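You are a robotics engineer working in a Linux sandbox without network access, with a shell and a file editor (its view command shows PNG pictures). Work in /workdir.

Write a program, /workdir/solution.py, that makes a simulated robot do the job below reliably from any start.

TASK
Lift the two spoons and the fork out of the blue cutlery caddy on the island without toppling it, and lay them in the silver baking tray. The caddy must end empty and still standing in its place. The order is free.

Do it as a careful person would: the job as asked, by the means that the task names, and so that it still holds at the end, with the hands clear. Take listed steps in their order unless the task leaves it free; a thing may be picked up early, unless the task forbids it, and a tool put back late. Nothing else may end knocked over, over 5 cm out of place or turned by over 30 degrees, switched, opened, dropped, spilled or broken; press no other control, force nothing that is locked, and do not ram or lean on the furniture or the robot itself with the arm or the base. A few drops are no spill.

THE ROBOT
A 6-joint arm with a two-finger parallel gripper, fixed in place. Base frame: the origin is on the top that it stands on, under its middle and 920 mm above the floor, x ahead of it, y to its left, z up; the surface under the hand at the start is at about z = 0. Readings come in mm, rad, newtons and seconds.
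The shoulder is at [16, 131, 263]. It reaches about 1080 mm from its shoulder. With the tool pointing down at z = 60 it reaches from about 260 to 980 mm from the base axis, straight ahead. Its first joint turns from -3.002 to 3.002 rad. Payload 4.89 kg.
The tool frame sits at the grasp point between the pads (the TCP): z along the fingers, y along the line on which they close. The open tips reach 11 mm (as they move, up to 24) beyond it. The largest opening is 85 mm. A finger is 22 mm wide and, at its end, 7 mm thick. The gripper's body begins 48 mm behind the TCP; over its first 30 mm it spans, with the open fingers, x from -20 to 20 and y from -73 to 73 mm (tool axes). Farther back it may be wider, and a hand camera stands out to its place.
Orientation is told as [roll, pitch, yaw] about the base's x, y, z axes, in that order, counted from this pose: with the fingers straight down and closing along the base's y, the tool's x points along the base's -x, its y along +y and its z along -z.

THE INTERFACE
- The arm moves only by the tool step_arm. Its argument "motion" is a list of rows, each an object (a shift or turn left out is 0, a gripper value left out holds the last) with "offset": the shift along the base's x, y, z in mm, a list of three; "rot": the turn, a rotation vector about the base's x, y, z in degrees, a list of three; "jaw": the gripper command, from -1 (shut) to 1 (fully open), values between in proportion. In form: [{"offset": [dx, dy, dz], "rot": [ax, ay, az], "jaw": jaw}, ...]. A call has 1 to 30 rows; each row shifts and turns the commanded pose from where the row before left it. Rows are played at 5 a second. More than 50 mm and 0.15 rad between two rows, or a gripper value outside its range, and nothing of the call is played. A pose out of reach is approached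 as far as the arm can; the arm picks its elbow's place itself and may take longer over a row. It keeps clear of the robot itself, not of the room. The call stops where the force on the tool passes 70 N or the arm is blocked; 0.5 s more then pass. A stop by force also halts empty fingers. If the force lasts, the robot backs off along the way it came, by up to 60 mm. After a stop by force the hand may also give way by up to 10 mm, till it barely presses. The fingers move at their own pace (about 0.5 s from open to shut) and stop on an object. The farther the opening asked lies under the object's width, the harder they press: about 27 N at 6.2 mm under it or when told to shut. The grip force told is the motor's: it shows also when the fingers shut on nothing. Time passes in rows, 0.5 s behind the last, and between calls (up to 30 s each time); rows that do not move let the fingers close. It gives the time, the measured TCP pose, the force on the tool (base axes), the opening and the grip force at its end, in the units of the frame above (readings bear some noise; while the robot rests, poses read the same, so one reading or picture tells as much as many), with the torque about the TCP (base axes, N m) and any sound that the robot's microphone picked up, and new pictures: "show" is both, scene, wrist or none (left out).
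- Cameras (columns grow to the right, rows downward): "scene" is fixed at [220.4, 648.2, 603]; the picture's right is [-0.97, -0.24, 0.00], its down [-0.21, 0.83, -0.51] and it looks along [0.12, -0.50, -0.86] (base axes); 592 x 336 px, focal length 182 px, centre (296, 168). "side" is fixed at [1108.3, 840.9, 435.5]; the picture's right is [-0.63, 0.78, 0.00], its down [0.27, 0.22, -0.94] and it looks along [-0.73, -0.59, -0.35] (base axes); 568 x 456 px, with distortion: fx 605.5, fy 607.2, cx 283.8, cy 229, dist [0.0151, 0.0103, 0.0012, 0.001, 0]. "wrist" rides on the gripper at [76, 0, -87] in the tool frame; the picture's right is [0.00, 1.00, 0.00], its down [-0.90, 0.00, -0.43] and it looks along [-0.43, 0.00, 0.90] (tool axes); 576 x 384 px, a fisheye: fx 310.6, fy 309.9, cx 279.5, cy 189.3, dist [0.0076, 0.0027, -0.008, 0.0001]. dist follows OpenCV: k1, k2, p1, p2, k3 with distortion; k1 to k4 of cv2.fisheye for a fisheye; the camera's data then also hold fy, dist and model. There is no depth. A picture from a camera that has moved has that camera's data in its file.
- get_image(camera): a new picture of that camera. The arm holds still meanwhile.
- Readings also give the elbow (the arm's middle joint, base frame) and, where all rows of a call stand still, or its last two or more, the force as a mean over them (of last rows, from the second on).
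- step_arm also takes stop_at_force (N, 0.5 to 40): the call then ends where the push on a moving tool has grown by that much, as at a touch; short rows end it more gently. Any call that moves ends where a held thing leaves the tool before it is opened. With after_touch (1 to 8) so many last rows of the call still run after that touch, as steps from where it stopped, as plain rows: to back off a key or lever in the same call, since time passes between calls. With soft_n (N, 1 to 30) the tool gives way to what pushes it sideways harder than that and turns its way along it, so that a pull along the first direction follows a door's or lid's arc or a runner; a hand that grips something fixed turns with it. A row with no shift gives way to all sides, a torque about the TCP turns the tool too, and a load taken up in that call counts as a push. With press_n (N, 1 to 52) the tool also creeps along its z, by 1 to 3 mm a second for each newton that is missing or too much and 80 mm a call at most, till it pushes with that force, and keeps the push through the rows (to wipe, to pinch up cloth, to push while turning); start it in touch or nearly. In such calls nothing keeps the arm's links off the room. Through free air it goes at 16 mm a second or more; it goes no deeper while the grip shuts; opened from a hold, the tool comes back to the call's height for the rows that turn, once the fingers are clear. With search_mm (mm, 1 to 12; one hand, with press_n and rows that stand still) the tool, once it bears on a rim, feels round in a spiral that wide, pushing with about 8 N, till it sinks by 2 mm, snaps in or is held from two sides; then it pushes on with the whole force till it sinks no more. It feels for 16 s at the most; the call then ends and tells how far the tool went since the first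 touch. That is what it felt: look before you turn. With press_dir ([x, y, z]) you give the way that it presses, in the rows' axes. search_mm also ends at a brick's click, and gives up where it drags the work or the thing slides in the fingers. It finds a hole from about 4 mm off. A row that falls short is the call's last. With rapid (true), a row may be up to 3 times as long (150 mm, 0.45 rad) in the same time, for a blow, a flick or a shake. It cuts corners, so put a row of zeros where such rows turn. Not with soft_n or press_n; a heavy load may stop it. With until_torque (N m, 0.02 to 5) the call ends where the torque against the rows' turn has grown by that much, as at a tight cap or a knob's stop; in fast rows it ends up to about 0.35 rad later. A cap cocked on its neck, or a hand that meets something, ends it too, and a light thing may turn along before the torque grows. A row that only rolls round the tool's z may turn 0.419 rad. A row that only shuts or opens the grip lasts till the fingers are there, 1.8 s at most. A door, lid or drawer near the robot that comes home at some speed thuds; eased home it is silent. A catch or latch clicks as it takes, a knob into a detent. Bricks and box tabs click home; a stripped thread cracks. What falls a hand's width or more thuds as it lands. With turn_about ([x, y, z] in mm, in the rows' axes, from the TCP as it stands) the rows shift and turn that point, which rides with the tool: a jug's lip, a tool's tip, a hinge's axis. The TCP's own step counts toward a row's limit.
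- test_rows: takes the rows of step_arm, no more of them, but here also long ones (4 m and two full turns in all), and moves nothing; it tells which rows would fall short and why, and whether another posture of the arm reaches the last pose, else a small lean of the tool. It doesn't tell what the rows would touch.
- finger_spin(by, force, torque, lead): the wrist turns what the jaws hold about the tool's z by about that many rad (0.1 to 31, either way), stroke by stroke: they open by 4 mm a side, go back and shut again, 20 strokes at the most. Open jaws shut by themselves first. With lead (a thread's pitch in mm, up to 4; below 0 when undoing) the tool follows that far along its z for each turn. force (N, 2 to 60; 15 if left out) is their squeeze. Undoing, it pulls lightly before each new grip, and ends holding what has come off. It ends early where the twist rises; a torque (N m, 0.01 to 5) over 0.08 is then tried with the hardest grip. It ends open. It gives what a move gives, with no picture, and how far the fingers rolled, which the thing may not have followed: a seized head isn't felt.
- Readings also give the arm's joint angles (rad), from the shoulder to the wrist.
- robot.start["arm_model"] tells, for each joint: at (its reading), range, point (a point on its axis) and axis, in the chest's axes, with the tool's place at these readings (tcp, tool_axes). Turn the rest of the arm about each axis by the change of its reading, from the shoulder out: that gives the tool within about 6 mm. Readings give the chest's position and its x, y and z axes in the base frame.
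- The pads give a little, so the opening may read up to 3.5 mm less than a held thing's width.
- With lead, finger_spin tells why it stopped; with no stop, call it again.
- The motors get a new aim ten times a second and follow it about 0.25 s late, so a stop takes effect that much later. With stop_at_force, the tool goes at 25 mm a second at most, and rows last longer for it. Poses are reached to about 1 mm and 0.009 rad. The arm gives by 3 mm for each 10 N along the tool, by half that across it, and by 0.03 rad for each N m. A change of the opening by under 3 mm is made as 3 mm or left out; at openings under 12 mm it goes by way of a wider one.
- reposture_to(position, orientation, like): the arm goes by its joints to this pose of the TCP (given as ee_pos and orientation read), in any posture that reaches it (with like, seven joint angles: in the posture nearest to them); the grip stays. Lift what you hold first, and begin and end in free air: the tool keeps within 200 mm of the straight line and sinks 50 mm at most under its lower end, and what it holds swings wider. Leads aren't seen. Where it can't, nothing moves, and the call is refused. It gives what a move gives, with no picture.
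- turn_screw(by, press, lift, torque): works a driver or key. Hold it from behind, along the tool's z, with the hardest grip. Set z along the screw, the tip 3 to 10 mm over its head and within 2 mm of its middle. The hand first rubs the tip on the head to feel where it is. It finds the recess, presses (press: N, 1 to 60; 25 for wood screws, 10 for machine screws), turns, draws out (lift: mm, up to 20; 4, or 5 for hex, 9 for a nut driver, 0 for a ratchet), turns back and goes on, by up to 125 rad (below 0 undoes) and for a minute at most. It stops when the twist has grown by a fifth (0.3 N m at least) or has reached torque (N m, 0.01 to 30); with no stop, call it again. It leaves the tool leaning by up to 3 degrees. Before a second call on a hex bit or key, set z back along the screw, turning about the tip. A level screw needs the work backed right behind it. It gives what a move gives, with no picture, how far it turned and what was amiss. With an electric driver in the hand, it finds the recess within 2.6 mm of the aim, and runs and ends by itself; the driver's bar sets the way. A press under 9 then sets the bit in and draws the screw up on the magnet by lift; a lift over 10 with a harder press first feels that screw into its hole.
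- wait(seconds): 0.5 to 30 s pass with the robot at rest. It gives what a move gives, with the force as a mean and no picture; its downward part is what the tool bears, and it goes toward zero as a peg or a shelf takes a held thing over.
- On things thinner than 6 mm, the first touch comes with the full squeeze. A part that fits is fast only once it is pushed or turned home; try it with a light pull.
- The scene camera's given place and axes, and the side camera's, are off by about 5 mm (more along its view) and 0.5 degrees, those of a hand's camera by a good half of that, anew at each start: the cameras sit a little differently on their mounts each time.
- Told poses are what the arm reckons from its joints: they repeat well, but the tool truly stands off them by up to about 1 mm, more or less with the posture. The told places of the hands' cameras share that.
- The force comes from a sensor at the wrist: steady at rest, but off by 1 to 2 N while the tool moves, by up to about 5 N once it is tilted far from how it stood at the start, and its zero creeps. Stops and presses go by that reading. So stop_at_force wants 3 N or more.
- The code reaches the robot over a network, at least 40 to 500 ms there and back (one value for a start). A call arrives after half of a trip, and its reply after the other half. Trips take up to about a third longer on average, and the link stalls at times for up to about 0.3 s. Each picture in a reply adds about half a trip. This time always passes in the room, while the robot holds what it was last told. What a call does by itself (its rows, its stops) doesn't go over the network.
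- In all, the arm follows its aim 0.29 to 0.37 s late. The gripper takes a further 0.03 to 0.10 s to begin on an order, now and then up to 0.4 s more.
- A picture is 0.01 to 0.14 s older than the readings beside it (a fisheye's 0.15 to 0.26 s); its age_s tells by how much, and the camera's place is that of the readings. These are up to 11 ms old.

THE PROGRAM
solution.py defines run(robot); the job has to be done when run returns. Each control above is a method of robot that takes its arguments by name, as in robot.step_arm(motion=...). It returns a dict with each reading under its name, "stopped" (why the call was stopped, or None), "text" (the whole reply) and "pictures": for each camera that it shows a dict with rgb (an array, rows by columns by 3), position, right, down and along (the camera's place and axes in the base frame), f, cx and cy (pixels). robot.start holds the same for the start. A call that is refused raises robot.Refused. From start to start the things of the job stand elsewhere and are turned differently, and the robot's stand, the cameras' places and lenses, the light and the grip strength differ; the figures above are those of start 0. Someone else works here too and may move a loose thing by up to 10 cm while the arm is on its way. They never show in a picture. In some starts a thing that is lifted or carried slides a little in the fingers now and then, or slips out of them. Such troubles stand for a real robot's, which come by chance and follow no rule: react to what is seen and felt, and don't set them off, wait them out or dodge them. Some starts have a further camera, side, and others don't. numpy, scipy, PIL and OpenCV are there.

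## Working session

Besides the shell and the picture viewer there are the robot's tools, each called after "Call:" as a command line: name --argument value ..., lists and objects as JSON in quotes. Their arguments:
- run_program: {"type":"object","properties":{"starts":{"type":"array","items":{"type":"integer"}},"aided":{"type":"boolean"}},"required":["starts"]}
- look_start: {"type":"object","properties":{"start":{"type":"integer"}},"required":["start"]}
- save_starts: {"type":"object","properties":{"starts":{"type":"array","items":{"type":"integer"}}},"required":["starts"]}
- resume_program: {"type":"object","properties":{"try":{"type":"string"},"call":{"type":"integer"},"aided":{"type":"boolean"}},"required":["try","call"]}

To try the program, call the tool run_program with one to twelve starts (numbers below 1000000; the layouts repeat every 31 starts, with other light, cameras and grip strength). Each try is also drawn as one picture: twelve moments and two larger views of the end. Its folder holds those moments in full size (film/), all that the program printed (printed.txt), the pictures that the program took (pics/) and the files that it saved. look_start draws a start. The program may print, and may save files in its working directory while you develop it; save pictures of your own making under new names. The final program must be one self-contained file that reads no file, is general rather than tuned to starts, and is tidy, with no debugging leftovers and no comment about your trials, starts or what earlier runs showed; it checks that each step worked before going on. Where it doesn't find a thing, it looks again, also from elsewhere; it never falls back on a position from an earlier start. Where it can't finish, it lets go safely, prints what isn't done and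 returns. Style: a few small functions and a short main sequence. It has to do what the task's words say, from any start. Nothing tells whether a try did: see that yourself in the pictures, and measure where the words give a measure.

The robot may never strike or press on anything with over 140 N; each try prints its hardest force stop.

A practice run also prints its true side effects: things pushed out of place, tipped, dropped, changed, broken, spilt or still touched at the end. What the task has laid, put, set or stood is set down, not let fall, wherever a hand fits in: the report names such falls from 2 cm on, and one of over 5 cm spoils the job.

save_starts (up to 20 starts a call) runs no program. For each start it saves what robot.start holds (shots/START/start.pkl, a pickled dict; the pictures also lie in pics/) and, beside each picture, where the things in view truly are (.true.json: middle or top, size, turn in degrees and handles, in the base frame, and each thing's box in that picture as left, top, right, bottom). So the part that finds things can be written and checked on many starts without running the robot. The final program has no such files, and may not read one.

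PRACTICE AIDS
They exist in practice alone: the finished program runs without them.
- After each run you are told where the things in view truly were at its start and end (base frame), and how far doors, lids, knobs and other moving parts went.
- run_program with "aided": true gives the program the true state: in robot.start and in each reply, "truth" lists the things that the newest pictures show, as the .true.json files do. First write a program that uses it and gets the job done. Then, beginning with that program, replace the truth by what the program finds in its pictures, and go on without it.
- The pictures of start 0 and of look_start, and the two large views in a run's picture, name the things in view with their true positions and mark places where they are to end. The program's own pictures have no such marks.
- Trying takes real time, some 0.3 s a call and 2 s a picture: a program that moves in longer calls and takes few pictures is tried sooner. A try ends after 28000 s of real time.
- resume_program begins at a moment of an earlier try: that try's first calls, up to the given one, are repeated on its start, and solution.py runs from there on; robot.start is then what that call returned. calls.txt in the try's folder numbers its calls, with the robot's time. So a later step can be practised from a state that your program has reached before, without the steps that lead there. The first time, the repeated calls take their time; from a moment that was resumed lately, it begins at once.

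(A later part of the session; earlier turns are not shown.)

```bash
cd /workdir && cat -n core.py
```

```text
     1	"""Takes the two spoons and the fork out of the cutlery caddy and lays them in the baking tray.
     2	
     3	Everything is found with the wrist camera, by fitting the things' outlines to several pictures.
     4	Lengths are in mm and angles in rad; a flat pose is (x, y, yaw) in the base frame.
     5	"""
     6	from collections import namedtuple
     7	
     8	import cv2
     9	import numpy as np
    10	from scipy.spatial.transform import Rotation
    11	
    12	UP = np.array([0.0, 0.0, 1.0])
    13	FINGERS_DOWN = np.diag([-1.0, 1.0, -1.0])
    14	RNG = np.random.default_rng(0)
    15	
    16	CADDY_HALF, WALL, DIVIDER_TOP, WALL_TOP = 60.0, 5.0, 117.0, 125.0
    17	GABLE = [(-60, 125), (-32, 141.5), (0, 148), (32, 141.5), (60, 125)]
    18	TRAY_HALF, TRAY_TOP, TRAY_FLOOR, TRAY_RIM = np.array([195.0, 135.0]), 17.0, 4.0, 15.0
    19	HEAD_TO_MIDDLE, HEAD_TO_FOOT, HALF_LENGTH = 69.0, 164.0, 95.0
    20	PIECES, ATTEMPTS = 3, 14
    21	WIDE, CARRY_HEIGHT, LOOK_HEIGHT, REACH = 85.0, 250.0, 270.0, 820.0
    22	
    23	# The tool's pose on a piece and its way out; then its tilt, roll and offset from the piece's middle when laying it.
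    24	Grasp = namedtuple("Grasp", "position axes way_out tilt roll offset")
    25	
    26	
    27	class Stuck(Exception):
    28	    """The job cannot be carried on."""
    29	
    30	
    31	# ---------------------------------------------------------------- geometry
    32	
    33	def unit(v):
    34	    return v / np.linalg.norm(v, axis=-1, keepdims=True)
    35	
    36	
    37	def heading(angle):
    38	    return np.stack([np.cos(angle), np.sin(angle), np.zeros_like(angle)], -1)
    39	
    40	
    41	def bearing(point):
    42	    return np.arctan2(point[..., 1], point[..., 0])
    43	
    44	
    45	def wrap(angle):
    46	    return (angle + np.pi) % (2 * np.pi) - np.pi
    47	
    48	
    49	def about_z(angle):
    50	    return Rotation.from_rotvec(np.multiply.outer(angle, UP))
    51	
    52	
    53	def lattice(*ranges):
    54	    return np.stack(np.meshgrid(*ranges, indexing="ij"), -1).reshape(-1, len(ranges))
    55	
    56	
    57	def to_base(frame, poses):
    58	    """Flat poses given in a flat frame, in the base frame."""
    59	    return about_z(frame[2]).apply(poses) + frame
    60	
    61	
    62	def from_base(frame, poses):
    63	    return about_z(-frame[2]).apply(poses - frame)
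    64	
    65	
    66	def spine(poses):
    67	    """Points along the pieces whose middles have these flat poses."""
    68	    return poses[:, None, :2] + heading(poses[:, 2:3])[..., :2] * np.linspace(-HALF_LENGTH, HALF_LENGTH, 9)[:, None]
    69	
    70	
    71	def strokes(polylines, step):
    72	    """Cuts polylines into short strokes: an array of (start, end) pairs."""
    73	    cuts = []
    74	    for corners in map(np.array, polylines):
    75	        for a, b in zip(corners[:-1], corners[1:]):
    76	            points = np.linspace(a, b, max(1, round(np.linalg.norm(b - a) / step)) + 1)
    77	            cuts += zip(points[:-1], points[1:])
    78	    return np.array(cuts)
    79	
    80	
    81	def caddy_outline():
    82	    lines = []
    83	    for side in (-1, 1):
    84	        for out in (CADDY_HALF - 0.5, CADDY_HALF - WALL + 0.5):
    85	            lines.append([(x, side * out, z) for x, z in GABLE])
    86	            lines.append([(side * out, -55, WALL_TOP), (side * out, 55, WALL_TOP)])
    87	        lines.append([(side * 1.5, -55, DIVIDER_TOP), (side * 1.5, 55, DIVIDER_TOP)])
    88	        lines.append([(-55, side * 1.5, DIVIDER_TOP), (55, side * 1.5, DIVIDER_TOP)])
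    89	    return strokes(lines, 16)
    90	
    91	
    92	def tray_outline(margin=0.0, z=TRAY_TOP):
    93	    (x, y), (far_x, far_y) = TRAY_HALF - 20, TRAY_HALF + margin
    94	    lines = [[(-x, side * far_y, z), (x, side * far_y, z)] for side in (-1, 1)]
    95	    return strokes(lines + [[(side * far_x, -y, z), (side * far_x, y, z)] for side in (-1, 1)], 20)
    96	
    97	
    98	def cutlery_outlines():
    99	    """Outlines with the origin in the head, x from handle to head and z through the face."""
   100	    turn = np.linspace(-2.85, 2.85, 27)
   101	    spoon = [np.c_[31.5 * np.cos(turn) - 5, 20 * np.sin(turn), 4 + 0 * turn]]
   102	    fork = []
   103	    for side in (-1, 1):
   104	        spoon.append([(-HEAD_TO_FOOT, 7.5 * side, -2), (-37, 3.5 * side, -2)])
   105	        fork.append([(x, y * side, 0) for x, y in ((-HEAD_TO_FOOT, 7.5), (-32, 3.5), (-16, 12.5), (26, 12.5))])
   106	        fork += [[(-6, y * side, 0), (26, y * side, 0)] for y in (2, 5.3, 9.2)]
   107	    return {"spoon": strokes(spoon, 11), "fork": strokes(fork, 11)}
   108	
   109	
   110	def hand_points():
   111	    """Points that fill the fingers, the knuckles, the body and the camera, in the tool's frame."""
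   112	    boxes = ((-11, 11, 28, -20, 22), (-20, 20, 73, -78, -20), (-45, 45, 50, -170, -78), (45, 105, 30, -115, -60))
   113	    return np.concatenate([lattice(np.linspace(x0, x1, 5), np.linspace(-y, y, 7), np.linspace(z0, z1, 4))
   114	                           for x0, x1, y, z0, z1 in boxes])
   115	
   116	
   117	CADDY, CUTLERY, HAND = caddy_outline(), cutlery_outlines(), hand_points()
   118	TRAY = [tray_outline(margin) for margin in (0, -7, 7)]
   119	# Lying pieces, each with a handicap: a fork on its edge is a mere line, which many things resemble.
   120	LYING = [(outline * [1, 1, 0] + [HEAD_TO_MIDDLE, 0, 0], 0.0) for outline in CUTLERY.values()]
   121	LYING.append((strokes([[(-HALF_LENGTH, y, 0), (HALF_LENGTH, y, 0)] for y in (-1.8, 1.8)], 11), 0.22))
   122	
   123	
   124	def placed(outline, origins, axes):
   125	    lines = outline.reshape(-1, 3).astype(np.float32) @ axes.transpose(0, 2, 1).astype(np.float32)
   126	    return (lines + origins[:, None].astype(np.float32)).reshape(len(origins), -1, 2, 3)
   127	
   128	
   129	def upright(outline, poses, z=0.0):
   130	    """An outline at each of the flat poses."""
   131	    return placed(outline, np.c_[poses[:, :2], np.full(len(poses), z)], about_z(poses[:, 2]).as_matrix())
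   132	
   133	
   134	# ---------------------------------------------------------------- seeing
   135	
   136	class View:
   137	    """A wrist picture with its camera, its edge directions and its colour classes."""
   138	
   139	    def __init__(self, picture, opening, mounting_error):
   140	        self.camera = picture
   141	        self.axes = np.c_[picture["right"], picture["down"], picture["along"]].astype(np.float32)
   142	        self.origin = np.float32(picture["position"] + self.axes @ mounting_error)
   143	        rgb = cv2.GaussianBlur(picture["rgb"].astype(np.float32), (0, 0), 0.7)
   144	        rows, columns = np.indices(rgb.shape[:2])
   145	        clear = (rows < picture["cy"] + 24) | (abs(columns - picture["cx"]) < opening - 5)
   146	        gx, gy = cv2.Sobel(rgb, -1, 1, 0) / 8, cv2.Sobel(rgb, -1, 0, 1) / 8
   147	        contrast = cv2.GaussianBlur((gx * gx + gy * gy).sum(2), (0, 0), 2.5) + 8
   148	        edges = np.dstack([(gy * gy - gx * gx).sum(2), -2 * (gx * gy).sum(2)]) / contrast[..., None]
   149	        edges /= np.maximum(1, np.linalg.norm(edges, axis=2, keepdims=True) / 1.5)
   150	        self.set_edges(edges * clear[..., None])
   151	        r, g, b = rgb.transpose(2, 0, 1) + 4
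   152	        teal = (g > 1.13 * r) & (b > 0.9 * g) & (g - r > 0.5 * (b - r))
   153	        grey = np.clip((0.3 - abs(r - b) / (r + b)) / 0.08, -1, 1)
   154	        self.colours = (np.dstack([teal, grey, clear]) * clear[..., None]).astype(np.float32)
   155	
   156	    def set_edges(self, edges):
   157	        self.raw = edges.astype(np.float32)
   158	        self.edges = [cv2.GaussianBlur(self.raw, (0, 0), blur) for blur in (0.6, 1.6, 3.2)]
   159	
   160	    def erase(self, lines):
   161	        """Forgets the edges that run along these strokes."""
   162	        known = np.zeros_like(self.raw)
   163	        for u, v in zip(*self.project(lines)):
   164	            double = 2 * float(np.arctan2(v[1] - v[0], u[1] - u[0]))
   165	            ends = [(round(x), round(y)) for x, y in zip(u, v)]
   166	            cv2.line(known, *ends, (np.cos(double), np.sin(double)), 5)
   167	        along = (known * self.raw).sum(2) > 0.7 * np.linalg.norm(self.raw, axis=2)
   168	        self.set_edges(self.raw * ~along[..., None])
   169	
   170	    def project(self, points):
   171	        """The fisheye's columns and rows of base-frame points."""
   172	        cam = self.camera
   173	        x, y, z = ((points.astype(np.float32) - self.origin).reshape(-1, 3) @ self.axes).T
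   174	        radius = np.sqrt(x * x + y * y) + np.float32(1e-6)
   175	        angle = np.arctan2(radius, z)
   176	        scale = angle * np.polyval(np.float32([*cam["dist"][::-1], 1]), np.minimum(angle * angle, 1.5)) / radius
   177	        u, v = float(cam["f"]) * scale * x + float(cam["cx"]), float(cam["fy"]) * scale * y + float(cam["cy"])
   178	        return u.reshape(points.shape[:-1]), v.reshape(points.shape[:-1])
   179	
   180	    def colours_at(self, points):
   181	        return cv2.remap(self.colours, *self.project(points), cv2.INTER_LINEAR)
   182	
   183	    def support(self, lines, blur):
   184	        """How well the picture's edges run along each stroke."""
   185	        u, v = self.project(lines)
   186	        du, dv = u[..., 1] - u[..., 0], v[..., 1] - v[..., 0]
   187	        edge = cv2.remap(self.edges[blur], u[..., 0] + du / 2, v[..., 0] + dv / 2, cv2.INTER_LINEAR)
   188	        return (edge[..., 0] * (du * du - dv * dv) + edge[..., 1] * 2 * du * dv) / (du * du + dv * dv + 4)
   189	
   190	
   191	def colours(views, points):
   192	    """Teal, grey and visibility at the points, each a mean over the views that show the point."""
   193	    total = sum(view.colours_at(points) for view in views)
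   194	    return np.moveaxis(total / np.maximum(total[..., 2:], 1), -1, 0)
   195	
   196	
   197	def support(views, lines, blur, witnesses=1):
   198	    """The edge support of each stroke, as a mean over the views that show it, but at least over so many."""
   199	    shown = sum(view.colours_at(lines.mean(-2))[..., 2] for view in views)
   200	    return sum(view.support(lines, blur) for view in views) / np.maximum(shown, witnesses)
   201	
   202	
   203	def match(views, lines, blur):
   204	    return np.mean([view.support(lines, blur).mean(1) for view in views], 0)
   205	
   206	
   207	def plane(centre, half, cell, z):
   208	    ticks = np.arange(-half, half + 1, cell)
   209	    return lattice(centre[0] + ticks, centre[1] + ticks, [z]).reshape(len(ticks), len(ticks), 3)
   210	
   211	
   212	def best_fit(score, guesses, step, keep=12):
   213	    """Maximises score(poses, blur): the best guesses are refined on ever sharper edges."""
   214	    values = np.concatenate([score(guesses[i:i + 1500], 2) for i in range(0, len(guesses), 1500)])
   215	    poses = guesses[np.argsort(-values)[:keep]]
   216	    for blur, size in ((2, 1), (2, .6), (1, .6), (1, .4), (1, .3), (0, .2), (0, .15), (0, .1), (0, .06)):
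   217	        shifts = RNG.normal(size=(len(poses), 48, len(step))) * step * size
   218	        shifts[:, 0] = 0
   219	        trials = poses[:, None] + shifts
   220	        values = score(trials.reshape(-1, len(step)), blur).reshape(len(poses), -1)
   221	        poses = trials[np.arange(len(poses)), values.argmax(1)]
   222	    return poses[values.max(1).argmax()], values.max()
   223	
   224	
   225	def fit_caddy(views, near=(0, 0), within=1000):
   226	    """The caddy's flat pose and the quality of the fit."""
   227	    grid = plane(near, within, 10, DIVIDER_TOP)
   228	    teal = cv2.blur(colours(views, grid)[0], (11, 11)) * (np.linalg.norm(grid[..., :2] - near[:2], axis=2) < within)
   229	    x, y, _ = grid.reshape(-1, 3)[teal.argmax()]
   230	    shifts = np.arange(-60, 61, 4)
   231	    guesses = lattice(x + shifts, y + shifts, np.radians(np.arange(0, 180, 6)))
   232	    pose, _ = best_fit(lambda poses, blur: match(views, upright(CADDY, poses), blur), guesses, [3, 3, 0.05])
   233	    return pose, support(views, upright(CADDY, pose[None]), 0).mean()
   234	
   235	
   236	def calibrate(views, caddy):
   237	    """Refits the caddy together with the camera's mounting error, by which it corrects the views."""
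   238	    def score(poses, blur):
   239	        lines = upright(CADDY, poses)
   240	        return np.mean([match([view], lines - (poses[:, 3:] @ view.axes.T)[:, None, None], blur) for view in views], 0)
   241	
   242	    shifts = np.arange(-6, 7, 3.0)
   243	    guesses = lattice([0], [0], [0, np.pi / 2], shifts, shifts, shifts) + np.r_[caddy, 0, 0, 0]
   244	    pose, _ = best_fit(score, guesses, [2, 2, 0.02, 2, 2, 3])
   245	    for view in views:
   246	        view.origin += view.axes @ pose[3:]
   247	    return pose[:3], pose[3:], min(match([view], upright(CADDY, pose[None]), 0)[0] for view in views)
   248	
   249	
   250	def caddy_in_place(view, caddy):
   251	    shifts = np.arange(-4, 5, 2)
   252	    quality = match([view], upright(CADDY, caddy + lattice(shifts, shifts, [-0.03, 0, 0.03])), 0).max()
   253	    return quality > max(0.18, 0.65 * fit_caddy([view], caddy, 160)[1])
   254	
   255	
   256	def tray_match(views, poses, blur):
   257	    """How well the views show an edge round the tray, with grey inside it and none outside."""
   258	    rim, inner, outer = (upright(outline, poses) for outline in TRAY)
   259	    step = colours(views, inner.mean(2))[1] - colours(views, outer.mean(2))[1]
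   260	    return (0.4 * support(views, rim, blur) + 0.3 * step).mean(1)
   261	
   262	
   263	def fit_tray(views, near=(0, 0), within=950):
   264	    """The tray's flat pose and the quality of the fit."""
   265	    grid = plane(near, within + 270, 10, TRAY_TOP)
   266	    grey, allowed = colours(views, grid)[1], np.linalg.norm(grid[..., :2] - near[:2], axis=2) < within
   267	    guesses = []
   268	    for yaw in np.radians(np.arange(0, 180, 4)):
   269	        out = (abs(plane((0, 0), 270, 10, 0) @ about_z(yaw).as_matrix())[..., :2] - TRAY_HALF).max(2)
   270	        inside, ring = (out < -5) & (out > -60), (out > 5) & (out < 35)
   271	        response = cv2.filter2D(grey, -1, inside / inside.sum() - ring / ring.sum())
   272	        guesses += [(x, y, yaw) for x, y, _ in grid[allowed][np.argsort(-response[allowed])[:60]]]
   273	    return best_fit(lambda poses, blur: tray_match(views, poses, blur), np.array(guesses), [6, 6, 0.04])
   274	
   275	
   276	def tray_in_place(view, tray):
   277	    shifts = np.arange(-8, 9, 2)
   278	    quality = tray_match([view], tray + lattice(shifts, shifts, np.linspace(-0.02, 0.02, 5)), 0).max()
   279	    best = fit_tray([view], tray, 160)[1]
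   280	    log("over", round(float(quality), 2), round(float(best), 2))
   281	    return quality > max(0.25, 0.82 * best)
   282	
   283	
   284	def standing_frames(poses):
   285	    """Head points and axes in the caddy's frame, from poses (head x, y, foot x, y, roll)."""
< truncated lines 287-460 >
..., np.round(position), np.round(self.pose()[0] - position), str(self.state["stopped"])[:50], self.state["width"], self.state["finger_force"], self.state["t"], quiet=True)
   460	        return np.linalg.norm(self.pose()[0] - position) < 4
   461	
   462	    def shift(self, offset, step=44, **options):
   463	        position, axes = self.pose()
   464	        return self.move(position + offset, axes, step, **options)
   465	
   466	    def rise_to(self, height):
   467	        if self.pose()[0][2] < height - 5:
   468	            self.shift(UP * (height - self.pose()[0][2]))
   469	
   470	    def grip(self, opening, rise=0.0):
   471	        self.state = self.robot.step_arm(motion=[{"jaw": 2 * opening / WIDE - 1, "offset": [0.0, 0.0, rise]}])
   472	
   473	    def look(self):
   474	        self.play([{}])
   475	        picture = self.robot.get_image(camera="wrist")["pictures"]["wrist"]
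   476	        return View(picture, self.state["width"], self.mounting_error)
   477	
   478	    def look_round(self, centre, count):
   479	        """So many pictures from over the centre, with the tool turned to another side for each."""
   480	        self.rise_to(CARRY_HEIGHT)
   481	        if not self.holds():
   482	            self.grip(WIDE)
   483	        position = heading(bearing(centre[:2])) * np.clip(np.hypot(*centre[:2]), 330, REACH) + UP * LOOK_HEIGHT
   484	        twists = ((np.arange(count) + 0.5) / count - 0.5) * 2 * np.pi
   485	        views = []
   486	        for twist in twists * (1 if posture(*self.pose())[3] < 0 else -1):
   487	            self.move(position, tool_axes(bearing(position) + twist))
   488	            views.append(self.look())
   489	        return views
   490	
   491	
   492	# ---------------------------------------------------------------- finding the things
   493	
   494	class Island:
   495	    """What is known of the things: the caddy's and the tray's poses, and the laid pieces in the tray's frame."""
   496	
   497	    def __init__(self):
   498	        self.caddy = self.tray = None
   499	        self.laid = np.empty((0, 3))
   500	
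   501	    def in_tray(self, pieces):
   502	        return (abs(spine(from_base(self.tray, pieces[:, :3]))) < TRAY_HALF - 8).all((1, 2))
   503	
   504	
   505	def survey(arm, island):
   506	    """Finds the caddy and the tray in a fan of pictures from high up."""
   507	    arm.rise_to(380)
   508	    for radius, height, bearings in ((500, 480, (-55, 0, 55)), (600, 400, (-70, -25, 25, 70))):
   509	        views = []
   510	        for angle in np.radians(bearings) * (1 if arm.pose()[0][1] < 0 else -1):
   511	            for tilt in (-0.3, 0.25):
   512	                arm.move(radius * heading(angle) + UP * height, tool_axes(angle, tilt))
   513	                views.append(arm.look())
   514	        (caddy, caddy_quality), (tray, tray_quality) = fit_caddy(views), fit_tray(views)
   515	        log("survey", np.round(caddy, 1), round(float(caddy_quality), 2), np.round(tray, 1), round(float(tray_quality), 2))
   516	        if caddy_quality > 0.25 and tray_quality > 0.35:
   517	            island.caddy, island.tray = caddy, tray
   518	            return
   519	    raise Stuck("the caddy and the tray were not both found")
   520	
   521	
   522	def inspect_caddy(arm, island):
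   523	    """Looks into the caddy from all round; gives the pieces that stand in it."""
   524	    for _ in range(3):
   525	        views = arm.look_round(island.caddy, 6)
   526	        caddy, correction, quality = calibrate(views, fit_caddy(views, island.caddy, 200)[0])
   527	        log("caddy", np.round(caddy, 1), np.round(correction, 1), round(float(quality), 2))
   528	        centred = np.linalg.norm((caddy - island.caddy)[:2]) < 25
   529	        island.caddy = caddy
   530	        if centred and quality > 0.45:
   531	            arm.mounting_error += correction
   532	            return find_standing(views, caddy)
   533	        if centred:
   534	            survey(arm, island)
   535	    raise Stuck("the caddy could not be made out from near by")
   536	
   537	
   538	def inspect_tray(arm, island):
   539	    """Looks at the tray from all round and notes the pieces that lie within its rim."""
   540	    for _ in range(3):
   541	        views = arm.look_round(island.tray, 4)
   542	        tray, quality = fit_tray(views, island.tray, 200)
   543	        log("tray", np.round(tray, 1), round(float(quality), 2))
   544	        centred = np.linalg.norm((tray - island.tray)[:2]) < 40
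   545	        island.tray = tray
   546	        if centred and quality > 0.4:
   547	            pieces = find_lying(views, tray, tray)
   548	            island.laid = from_base(tray, pieces[island.in_tray(pieces), :3])
   549	            return
   550	        if quality <= 0.4:
   551	            survey(arm, island)
   552	    raise Stuck("the tray could not be made out from near by")
   553	
   554	
   555	def find_stray(arm, island):
   556	    """Searches for a piece outside the tray, first where one was lost; gives it and the pieces near it."""
   557	    ends = np.array([island.caddy, island.tray])
   558	    ring = [end + 250 * heading(angle) for end in ends for angle in np.radians([45, 135, 225, 315])]
   559	    places = arm.slips[::-1] + list(np.linspace(*ends, 3)) + [place for place in ring if abs(bearing(place)) < 1.6]
   560	    for place in places:
   561	        pieces = find_lying(arm.look_round(place, 4), island.tray, place)
   562	        for guess in pieces[~island.in_tray(pieces)]:
   563	            near = find_lying(arm.look_round(guess, 4), island.tray, guess)
   564	            same = (np.linalg.norm(near[:, :2] - guess[:2], axis=1) < 40) & ~island.in_tray(near)
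   565	            if same.any():
   566	                return near[same][0], near[~same]
   567	    return None
   568	
   569	
   570	# ---------------------------------------------------------------- picking and laying
   571	
   572	def head_grasp(head, frame, side):
   573	    """A grasp on the faces of a standing piece's head, the fingers slanting down and outward (side 1) or inward."""
   574	    along, across = frame[:, 0], side * frame[:, 1] * np.sign(frame[:2, 1] @ head[:2])
   575	    x, z = unit(-along - across), unit(across - along)
   576	    offset = (HEAD_TO_MIDDLE + 6, 10, 0)
   577	    return Grasp(head - 10 * z, np.c_[x, np.cross(z, x), z], along, np.radians(-38), np.radians(20), offset)
   578	
   579	
   580	def pick_standing(arm, island, pieces, misses):
   581	    """Lifts the highest piece out of the caddy; after a miss, another piece or side is tried."""
   582	    pieces = sorted(pieces, key=lambda piece: -piece[0][2])
   583	    grasps = [head_grasp(*piece, side) for side in (1, -1) for piece in pieces]
   584	    grasps = [grasps[(misses + i) % len(grasps)] for i in range(len(grasps))]
   585	    grasp = next((g for g in grasps if arm.can_reach(g.axes, g.position + 70 * g.way_out, g.position)), None)
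   586	    if grasp is None:
   587	        raise Stuck("the pieces in the caddy are out of reach")
   588	    arm.grasp = grasp
   589	    arm.grip(19)
   590	    if not arm.move(grasp.position + 70 * grasp.way_out, grasp.axes) or not caddy_in_place(arm.look(), island.caddy):
   591	        log("NOT THERE")
   592	        return False
   593	    if arm.move(grasp.position, grasp.axes, 20, stop_at_force=4):
   594	        arm.grip(0)
   595	    if not arm.holds():
   596	        log("MISS")
   597	        arm.grip(19)
   598	        arm.shift(70 * grasp.way_out, 20)
   599	        return False
   600	    arm.shift(190 * unit(grasp.way_out + UP), 25)
   601	    return True
   602	
   603	
   604	def handle_grasps(piece):
   605	    """Grasps from above on the edges of a lying piece's handle."""
   606	    (middle,), (frame,) = lying_frames(piece[None])
   607	    for way, spot, tilt in lattice([1, -1], np.arange(-80, 21, 10), np.radians([0, -20, -35])):
   608	        axes, turned = tool_axes(0, tilt), frame * [way, way, 1]
   609	        offset = [way * spot, 0, 0] - 22 * axes[:, 2]
   610	        yield Grasp(middle + turned @ offset, turned @ axes, UP, tilt, 0.0, offset * [1, 0, 0])
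   611	
   612	
   613	def room_for(grasp, island, others):
   614	    """How far the hand stays from the caddy, and its tips from the tray's rim and from other pieces."""
   615	    hand = HAND @ grasp.axes.T + grasp.position
   616	    tips = hand[HAND[:, 2] == HAND[:, 2].max()]
   617	    caddy = np.maximum(abs(from_base(island.caddy, hand)[:, :2]).max(1) - CADDY_HALF, hand[:, 2] - GABLE[2][1])
   618	    rim = abs((abs(from_base(island.tray, tips)[:, :2]) - TRAY_HALF).max(1) + TRAY_RIM / 2) - TRAY_RIM / 2
   619	    pieces = np.linalg.norm(spine(others).reshape(-1, 1, 2) - tips[:, :2], axis=2) - 12
   620	    return min(caddy.min(), rim.min(), max(pieces.min(initial=np.inf), 0))
   621	
   622	
   623	def pick_lying(arm, island, piece, others):
   624	    """Lifts a lying piece by its handle, as near to its middle as there is room."""
   625	    rooms = [(room_for(grasp, island, others), grasp) for grasp in handle_grasps(piece)]
   626	    ranked = sorted((option for option in rooms if option[0] > -3), key=lambda option: (
   627	        0.05 * abs(option[1].offset[0]) - 10 * option[1].tilt - min(option[0], 12) + RNG.normal()))
   628	    grasp = next((g for _, g in ranked if arm.can_reach(g.axes, g.position + UP * 230, g.position)), None)
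   629	    if grasp is None:
   630	        raise Stuck("a piece lies where the hand cannot get at it")
   631	    log("lying grasp", np.round(grasp.position), round(grasp.tilt, 2), np.round(grasp.offset), round(room_for(grasp, island, others)))
   632	    arm.grasp = grasp
   633	    arm.grip(28)
   634	    if arm.move(grasp.position + UP * 230, grasp.axes) and arm.move(grasp.position + UP * 130, grasp.axes):
   635	        arm.move(grasp.position - UP * 6, grasp.axes, 8, stop_at_force=4)
   636	        if arm.pose()[0][2] < grasp.position[2] + 10:
   637	            arm.grip(0, rise=0.5)
   638	        log("lying grip", np.round(arm.pose()[0] - grasp.position, 1), arm.state["width"])
   639	    if not (arm.holds() and 4 < arm.state["width"] < 17):
   640	        arm.grip(28)
   641	    arm.shift(UP * 100, 20)
   642	    return arm.holds()
   643	
   644	
   645	def choose_spot(arm, island):
   646	    """The tool's place and axes for a free spot in the tray, lengthwise if the arm can lay the piece so."""
   647	    spots = lattice(np.arange(-140, 141, 10.0), np.arange(-90, 91, 5.0), np.radians(np.arange(0, 360, 15)))
   648	    points = spine(spots)
   649	    room = np.minimum((TRAY_HALF - TRAY_RIM - 20 - abs(points)).min((1, 2)), 28)
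   650	    for point in spine(island.laid).reshape(-1, 2):
   651	        room = np.minimum(room, np.linalg.norm(points - point, axis=2).min(1) - 40)
   652	    merit = room - 0.03 * np.linalg.norm(spots[:, :2], axis=1) - 20 * abs(np.sin(spots[:, 2]))
   653	    options = []
   654	    for yaw in np.unique(spots[:, 2]):
   655	        best = np.where(spots[:, 2] == yaw, merit, -np.inf).argmax()
   656	        spot = to_base(island.tray, spots[best])
   657	        position = to_base(spot, arm.grasp.offset) * [1, 1, 0]
   658	        axes = tool_axes(spot[2], arm.grasp.tilt, arm.grasp.roll)
   659	        options.append((merit[best] - abs(posture(position, axes)[3]), position, axes))
   660	    for _, position, axes in sorted(options, key=lambda option: -option[0]):
   661	        if arm.can_reach(axes, position + UP * CARRY_HEIGHT, position + UP * 15):
   662	            return position, axes
   663	    raise Stuck("no place in the tray is within reach")
   664	
   665	
   666	def set_down(arm, position, axes, highest):
   667	    """Lowers the held piece till it touches, and lets it go if the tool is then under the height highest."""
   668	    if arm.move(position + UP * 70, axes) and arm.holds():
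   669	        arm.move(position + UP * 15, axes, 5, stop_at_force=4)
   670	    log("down", np.round(arm.pose()[0], 1), arm.state["width"])
   671	    if arm.pose()[0][2] < highest:
   672	        arm.grip(26, rise=3.0)
   673	    # A piece let go on its edge leans on the lower finger: leaving to that side lets it settle flat.
   674	    arm.shift(60 * unit(UP - 1.3 * axes[2, 1] * axes[:, 1]), 15)
   675	
   676	
   677	def lay(arm, island):
   678	    """Carries the held piece to the tray and lays it there, unless it is lost on the way."""
   679	    for attempt in range(4):
   680	        arm.rise_to(CARRY_HEIGHT)
   681	        position, axes = choose_spot(arm, island)
   682	        if arm.holds() and arm.move(position + UP * CARRY_HEIGHT, axes):
   683	            if attempt > 1 or tray_in_place(arm.look(), island.tray):
   684	                set_down(arm, position, axes, 50)
   685	        if not arm.holds():
   686	            return
   687	        inspect_tray(arm, island)
   688	    raise Stuck("a piece could not be set down in the tray")
   689	
   690	
   691	def let_go(arm, island):
   692	    """Sets a piece that is still held down where the tray was last seen, and lifts the hand clear."""
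   693	    arm.rise_to(CARRY_HEIGHT)
   694	    if arm.holds():
   695	        position = island.tray * [1, 1, 0]
   696	        axes = tool_axes(bearing(position) - np.pi / 2, arm.grasp.tilt, arm.grasp.roll)
   697	        arm.move(position + UP * CARRY_HEIGHT, axes)
   698	        set_down(arm, position, axes, np.inf)
   699	        arm.rise_to(CARRY_HEIGHT)
   700	
   701	
   702	# ---------------------------------------------------------------- the job
   703	
   704	def move_cutlery(arm, island):
   705	    survey(arm, island)
   706	    misses = 0
   707	    for _ in range(ATTEMPTS):
   708	        if standing := inspect_caddy(arm, island):
   709	            picked = pick_standing(arm, island, standing, misses // 2)
   710	        elif len(island.laid) == PIECES:
   711	            return
   712	        elif stray := find_stray(arm, island):
   713	            picked = pick_lying(arm, island, *stray)
   714	        else:
   715	            inspect_tray(arm, island)
   716	            if len(island.laid) == PIECES:
   717	                return
   718	            raise Stuck("the caddy is empty, but a piece was not found")
   719	        misses = 0 if picked else misses + 1
   720	        if arm.holds():
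   721	            lay(arm, island)
   722	            inspect_tray(arm, island)
   723	    raise Stuck("too many attempts failed")
   724	
   725	
   726	def run(robot):
   727	    arm, island = Arm(robot), Island()
   728	    try:
   729	        move_cutlery(arm, island)
   730	        print("Done: the caddy stands empty and the three pieces lie in the tray.")
   731	    except (Stuck, robot.Refused) as trouble:
   732	        let_go(arm, island)
   733	        print(f"Not done: {trouble}; {len(island.laid)} of {PIECES} pieces were seen in the tray.")
```

```bash
cd /workdir && cat devtail.py && cat devdrop.py && ls runs
```

```text
def log(*a, quiet=False):
    np.set_printoptions(suppress=True)
    text = " ".join(map(str, a))
    open("log.txt", "a").write(text + "\n")
    if not quiet and (text[0].isupper() or a[0].startswith("lying g")):
        print(text)

import pickle
def run(robot):
    arm, island = Arm(robot), Island()
    shots=[]
    get=robot.get_image
    class R:
        start=robot.start
        def __getattr__(s,n): return getattr(robot,n)
        def get_image(s,**k):
            r=get(**k); shots.append((tag[0],{**arm.state,**r})); return r
    tag=['survey']; arm.robot=R()
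    try:
        arm.grip(WIDE); survey(arm, island)
        tag[0]='caddy'; standing=sorted(inspect_caddy(arm, island),key=lambda p:-p[0][2]); spots=[]
        for k,piece in enumerate(standing):
            tag[0]='pre'
            grasp=pick_standing(arm,island,[piece])
            if not arm.holds(): continue
            position,axes=choose_spot(arm,island,grasp)
            rows=rows_between(arm.pose(),(position+UP*250,axes),44)
            n=int(len(rows)*(0.45,0.2,0.65)[k])
            rows[n]['jaw']=0.0
            arm.state=robot.step_arm(motion=rows[:n+3][:30]); arm.grip(WIDE); spots.append(arm.pose()[0]); arm.rise_to(330)
        tag[0]='fan'; survey(arm,island)
        for k,s in enumerate(spots):
            tag[0]='spot%d'%k; arm.look_round(s,270,(-120,0,120))
        tag[0]='tray'; arm.look_round(island.tray,250,(-120,0,120))
        print(spots)
    finally:
        pickle.dump((shots,arm.mounting_error,island.caddy,island.tray),open('shots.pkl','wb'))
003_start0
004_start0
005_start1
005_start10
005_start11
005_start13
005_start16
005_start18
005_start2
005_start24
005_start29
005_start3
005_start5
005_start7
006_start29
007_start18
007_start29
007_start7
008_start0
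008_start12
008_start14
008_start16
008_start20
008_start22
008_start25
008_start5
008_start8
008_start9
009_start31
009_start32
009_start33
009_start34
009_start36
009_start37
009_start38
009_start39
009_start40
009_start41
009_start42
009_start43
010_start33
```

```bash
cd /workdir && sed -n 283,462p core.py; ls runs/010_start33; cat runs/010_start33/printed.txt; cat runs/010_start33/log.txt | tail -80
```

```text
def standing_frames(poses):
    """Head points and axes in the caddy's frame, from poses (head x, y, foot x, y, roll)."""
    span = poses[:, :2] - poses[:, 2:4]
    rise = np.sqrt(np.maximum(HEAD_TO_FOOT ** 2 - (span ** 2).sum(1), 1))
    along = unit(np.c_[span, rise])
    face = unit(np.cross(along, heading(poses[:, 4])))
    return np.c_[poses[:, :2], rise + WALL + 1], np.stack([along, np.cross(face, along), face], -1)


def fit_standing(views, caddy, kind, cell):
    """Head point, axes and quality of one kind of cutlery standing in the compartment with the signs cell."""
    turn, shift = about_z(caddy[2]).as_matrix(), np.r_[caddy[:2], 0]
    outline = CUTLERY[kind]
    weight = np.where(outline[:, 0, 0] > -38, 1.0, 0.6)

    def score(poses, blur):
        heads, axes = standing_frames(poses)
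        local = placed(outline, heads, axes)[:, :, 0]
        lines = placed(outline, heads @ turn.T + shift, turn @ axes)
        total, facing = [], []
        for view in views:
            eye = np.float32((view.origin - shift) @ turn)
            ray = eye - local
            mouth = (local + ray * ((DIVIDER_TOP - local[..., 2:]) / ray[..., 2:]))[..., :2] * np.float32(cell)
            shown = (local[..., 2] > DIVIDER_TOP) | (np.maximum(abs(mouth[..., 0] - 28), abs(mouth[..., 1] - 28)) < 26)
            total.append((view.support(lines, blur) * shown) @ weight / weight.sum())
            facing.append(np.minimum(abs((unit(eye - heads) * axes[..., 2]).sum(1)) / 0.6, 1) + 0.05)
        neck = poses[:, 2:4] + axes[:, :2, 0] / axes[:, 2:, 0] * (DIVIDER_TOP - WALL)
        astray = np.maximum(abs(np.c_[neck * cell, poses[:, 2:4] * cell] - 28.5) - 27, 0).sum(1)
        return np.average(total, 0, facing) - 0.02 * astray

    necks, feet = np.arange(3, 56, 4.0), [5, 20, 36, 52]
    spots = lattice(necks, necks, feet, feet, np.radians(np.arange(0, 360 if kind == "spoon" else 180, 30)))
    neck, foot = spots[:, :2] * cell, spots[:, 2:4] * cell
    heads = foot + unit(np.c_[neck - foot, np.full(len(spots), DIVIDER_TOP - WALL)])[:, :2] * HEAD_TO_FOOT
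    pose, quality = best_fit(score, np.c_[heads, foot, spots[:, 4]], [2.5, 2.5, 8, 8, 0.25], keep=30)
    heads, axes = standing_frames(pose[None])
    return turn @ heads[0] + shift, turn @ axes[0], quality


def find_standing(views, caddy):
    """The head point and axes of each piece that stands in the caddy."""
    for view in views:
        view.erase(upright(CADDY, caddy[None])[0])
    fits = [max((fit_standing(views, caddy, kind, cell) for kind in CUTLERY), key=lambda fit: fit[2])
            for cell in lattice([-1, 1], [-1, 1])]
    log("standing", [round(float(f[2]), 2) for f in fits])
    return [(head, axes) for head, axes, quality in fits if quality > 0.4]


def level_guesses(views, outline, centre, z):
    """Poses round the centre at which an outline lying level at height z meets the most edges of grey things."""
    cell, middle = 3.0, 40
    grid = plane(centre, 300, cell, z)
    near_grey = cv2.dilate(np.clip(colours(views, grid)[1] + 0.7, 0, 1), np.ones((3, 3)))
    maps = [near_grey * support(views, grid[:, :, None] + np.outer([-5, 5], heading(angle)), 1, 3) for angle in (0.0, np.pi / 4)]
    allowed, guesses = np.linalg.norm(grid[..., :2] - centre[:2], axis=2) < 240, []
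    for yaw in np.radians(np.arange(0, 360, 3)):
        lines = upright(outline, np.array([[0, 0, yaw]]))[0]
        spots = tuple(np.round(lines.mean(1)[:, :2] / cell).astype(int).T + middle)
        response = 0
        for edges, wave in zip(maps, (np.cos, np.sin)):
            template = np.zeros((2 * middle + 1, 2 * middle + 1), np.float32)
            np.add.at(template, spots, wave(2 * bearing(lines[:, 1] - lines[:, 0])))
            response += cv2.filter2D(edges, -1, template, borderType=cv2.BORDER_CONSTANT)
        guesses += [(x, y, yaw, z, 0) for x, y, _ in grid[allowed][np.argpartition(-response[allowed], 20)[:20]]]
    return np.array(guesses)


def lying_frames(poses):
    """Middles and axes of lying pieces, from poses (x, y, yaw, z, slope)."""
    return poses[:, [0, 1, 3]], Rotation.from_euler("ZY", poses[:, [2, 4]] * [1, -1]).as_matrix()


def fit_lying(views, outline, handicap, centre):
    """Pose, strokes and quality of a piece with this outline lying round the centre.

    All its sides must show as edges that stop at its ends, it must be grey, and the ground alike on both sides.
    """
    head, left = outline[:, 0, 0] > 33, outline[:, 0, 1] > 0
    ends = outline[abs(outline[:, :, 0]).max(1) > 85]
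    beyond = np.concatenate([ends + np.sign(ends[..., :1]) * [shift, 0, 0] for shift in (25, 45)])
    flanks = strokes([[(-90, y, 0), (30, y, 0)] for y in (-12, 0, 12)], 15)

    def score(poses, blur):
        frames = lying_frames(poses)
        edges = support(views, placed(outline, *frames), blur, 3)
        sides = np.stack([edges[:, part & side].mean(1) for part in (head, ~head) for side in (left, ~left)])
        running_on = np.maximum(support(views, placed(beyond, *frames), blur), 0).mean(1)
        grey = colours(views, placed(flanks, *frames).mean(2))[1].reshape(len(poses), 3, -1).mean(2).T
        sunk = np.maximum(abs(poses[:, 4]) * HALF_LENGTH - poses[:, 3], 0)
        flaws = 0.5 * running_on + 0.2 * (1 - grey[1]) + 0.15 * abs(grey[0] - grey[2]) + 0.02 * sunk
        return (sides.mean(0) + sides.min(0)) / 2 - flaws - handicap

    guesses = np.concatenate([level_guesses(views, outline, centre, z) for z in (5, 17)])
    pose, quality = best_fit(score, guesses, [2.5, 2.5, 0.025, 4, 0.06], keep=40)
    return pose, placed(outline, *lying_frames(pose[None]))[0], quality


def find_lying(views, tray, centre):
    """The poses of the pieces that lie round the centre."""
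    rim = [tray_outline(-inset, TRAY_TOP - min(inset, 13)) for inset in np.arange(-2, 21, 3.0)]
    lines, found = upright(np.concatenate(rim), tray[None])[0], []
    while len(found) < PIECES:
        for view in views:
            view.erase(lines)
        pose, lines, quality = max((fit_lying(views, *shape, centre) for shape in LYING), key=lambda fit: fit[2])
        log("lying", np.round(pose, 1), round(float(quality), 2))
        if quality < 0.36:
            break
        found.append(pose)
    return np.reshape(found, (-1, 5))


# ---------------------------------------------------------------- moving

def tool_axes(yaw, tilt=0.0, roll=0.0):
    """The tool with its fingers down, tilted toward the yaw and then rolled about that heading."""
    return Rotation.from_euler("ZXY", [yaw, roll, -tilt]).as_matrix() @ FINGERS_DOWN


def posture(position, axes):
    """The tool's lean (a rotation vector) and twist, counted from its bearing."""
    turn = about_z(-bearing(position)) * Rotation.from_matrix(axes @ FINGERS_DOWN)
    twist = wrap(2 * np.arctan2(*turn.as_quat()[2:]))
    return np.r_[(turn * about_z(-twist)).as_rotvec(), twist]


def rows_between(start, goal, step, turn=0.135):
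    """Rows along a straight line that bends round the base and keeps the wrist within its range."""
    points = np.linspace(start[0], goal[0], 1000)
    radius = np.linalg.norm(points[:, :2], axis=1, keepdims=True)
    points[:, :2] *= np.maximum(1, min(radius[0, 0], radius[-1, 0], 480) / radius)
    postures = np.linspace(posture(*start), posture(*goal), len(points))
    turns = about_z(bearing(points)) * Rotation.from_rotvec(postures[:, :3]) * about_z(postures[:, 3])
    effort = np.maximum(np.linalg.norm(np.diff(points, axis=0), axis=1) / step, (turns[1:] * turns[:-1].inv()).magnitude() / turn)
    total = np.r_[0, np.cumsum(effort + 1e-9)]
    marks = np.searchsorted(total, np.linspace(0, total[-1], int(total[-1]) + 2))
    return [{"offset": (points[b] - points[a]).tolist(), "rot": (turns[b] * turns[a].inv()).as_rotvec(degrees=True).tolist()}
            for a, b in zip(marks[:-1], marks[1:])]


class Arm:
    def __init__(self, robot):
        self.robot, self.state = robot, robot.start
        self.mounting_error = np.zeros(3)
        self.grasp, self.slips = None, []

    def pose(self):
        axes = Rotation.from_euler("xyz", self.state["orientation"]).as_matrix() @ FINGERS_DOWN
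        return np.array(self.state["ee_pos"], float), axes

    def holds(self):
        return self.state["finger_force"] > 5 and self.state["width"] > 1.2

    def can_reach(self, axes, *positions):
        poses = [self.pose()] + [(position, axes) for position in positions]
        rows = [row for start, goal in zip(poses, poses[1:]) for row in rows_between(start, goal, 200, 0.4)]
        return "would fall short" not in self.robot.test_rows(motion=rows)["text"]

    def play(self, rows, **options):
        """Plays rows, and notes where a held piece is lost."""
        held = self.holds()
        self.state = self.robot.step_arm(motion=rows, **options)
        if held and not self.holds():
            self.slips.append(self.pose()[0])
            log("SLIP", np.round(self.pose()[0]), self.state["t"])

    def move(self, position, axes, step=44, **options):
        """Tells whether the tool got there."""
        for _ in range(5):
            rows = rows_between(self.pose(), (position, axes), step)
            self.play(rows[:30], **options)
            if len(rows) <= 30 or self.state["stopped"]:
                break
        log("move", np.round(position), np.round(self.pose()[0] - position), str(self.state["stopped"])[:50], self.state["width"], self.state["finger_force"], self.state["t"], quiet=True)
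        return np.linalg.norm(self.pose()[0] - position) < 4

    def shift(self, offset, step=44, **options):
calls.txt
film
film.png
log.txt
pics
printed.txt
probe.txt
solution.py
move [393. 310. 380.] [-0. -0.  1.] None 85.1 0.1 1.2
move [600.   0. 400.] [ 1. -1. -0.] None 85.1 0.0 4.0
```

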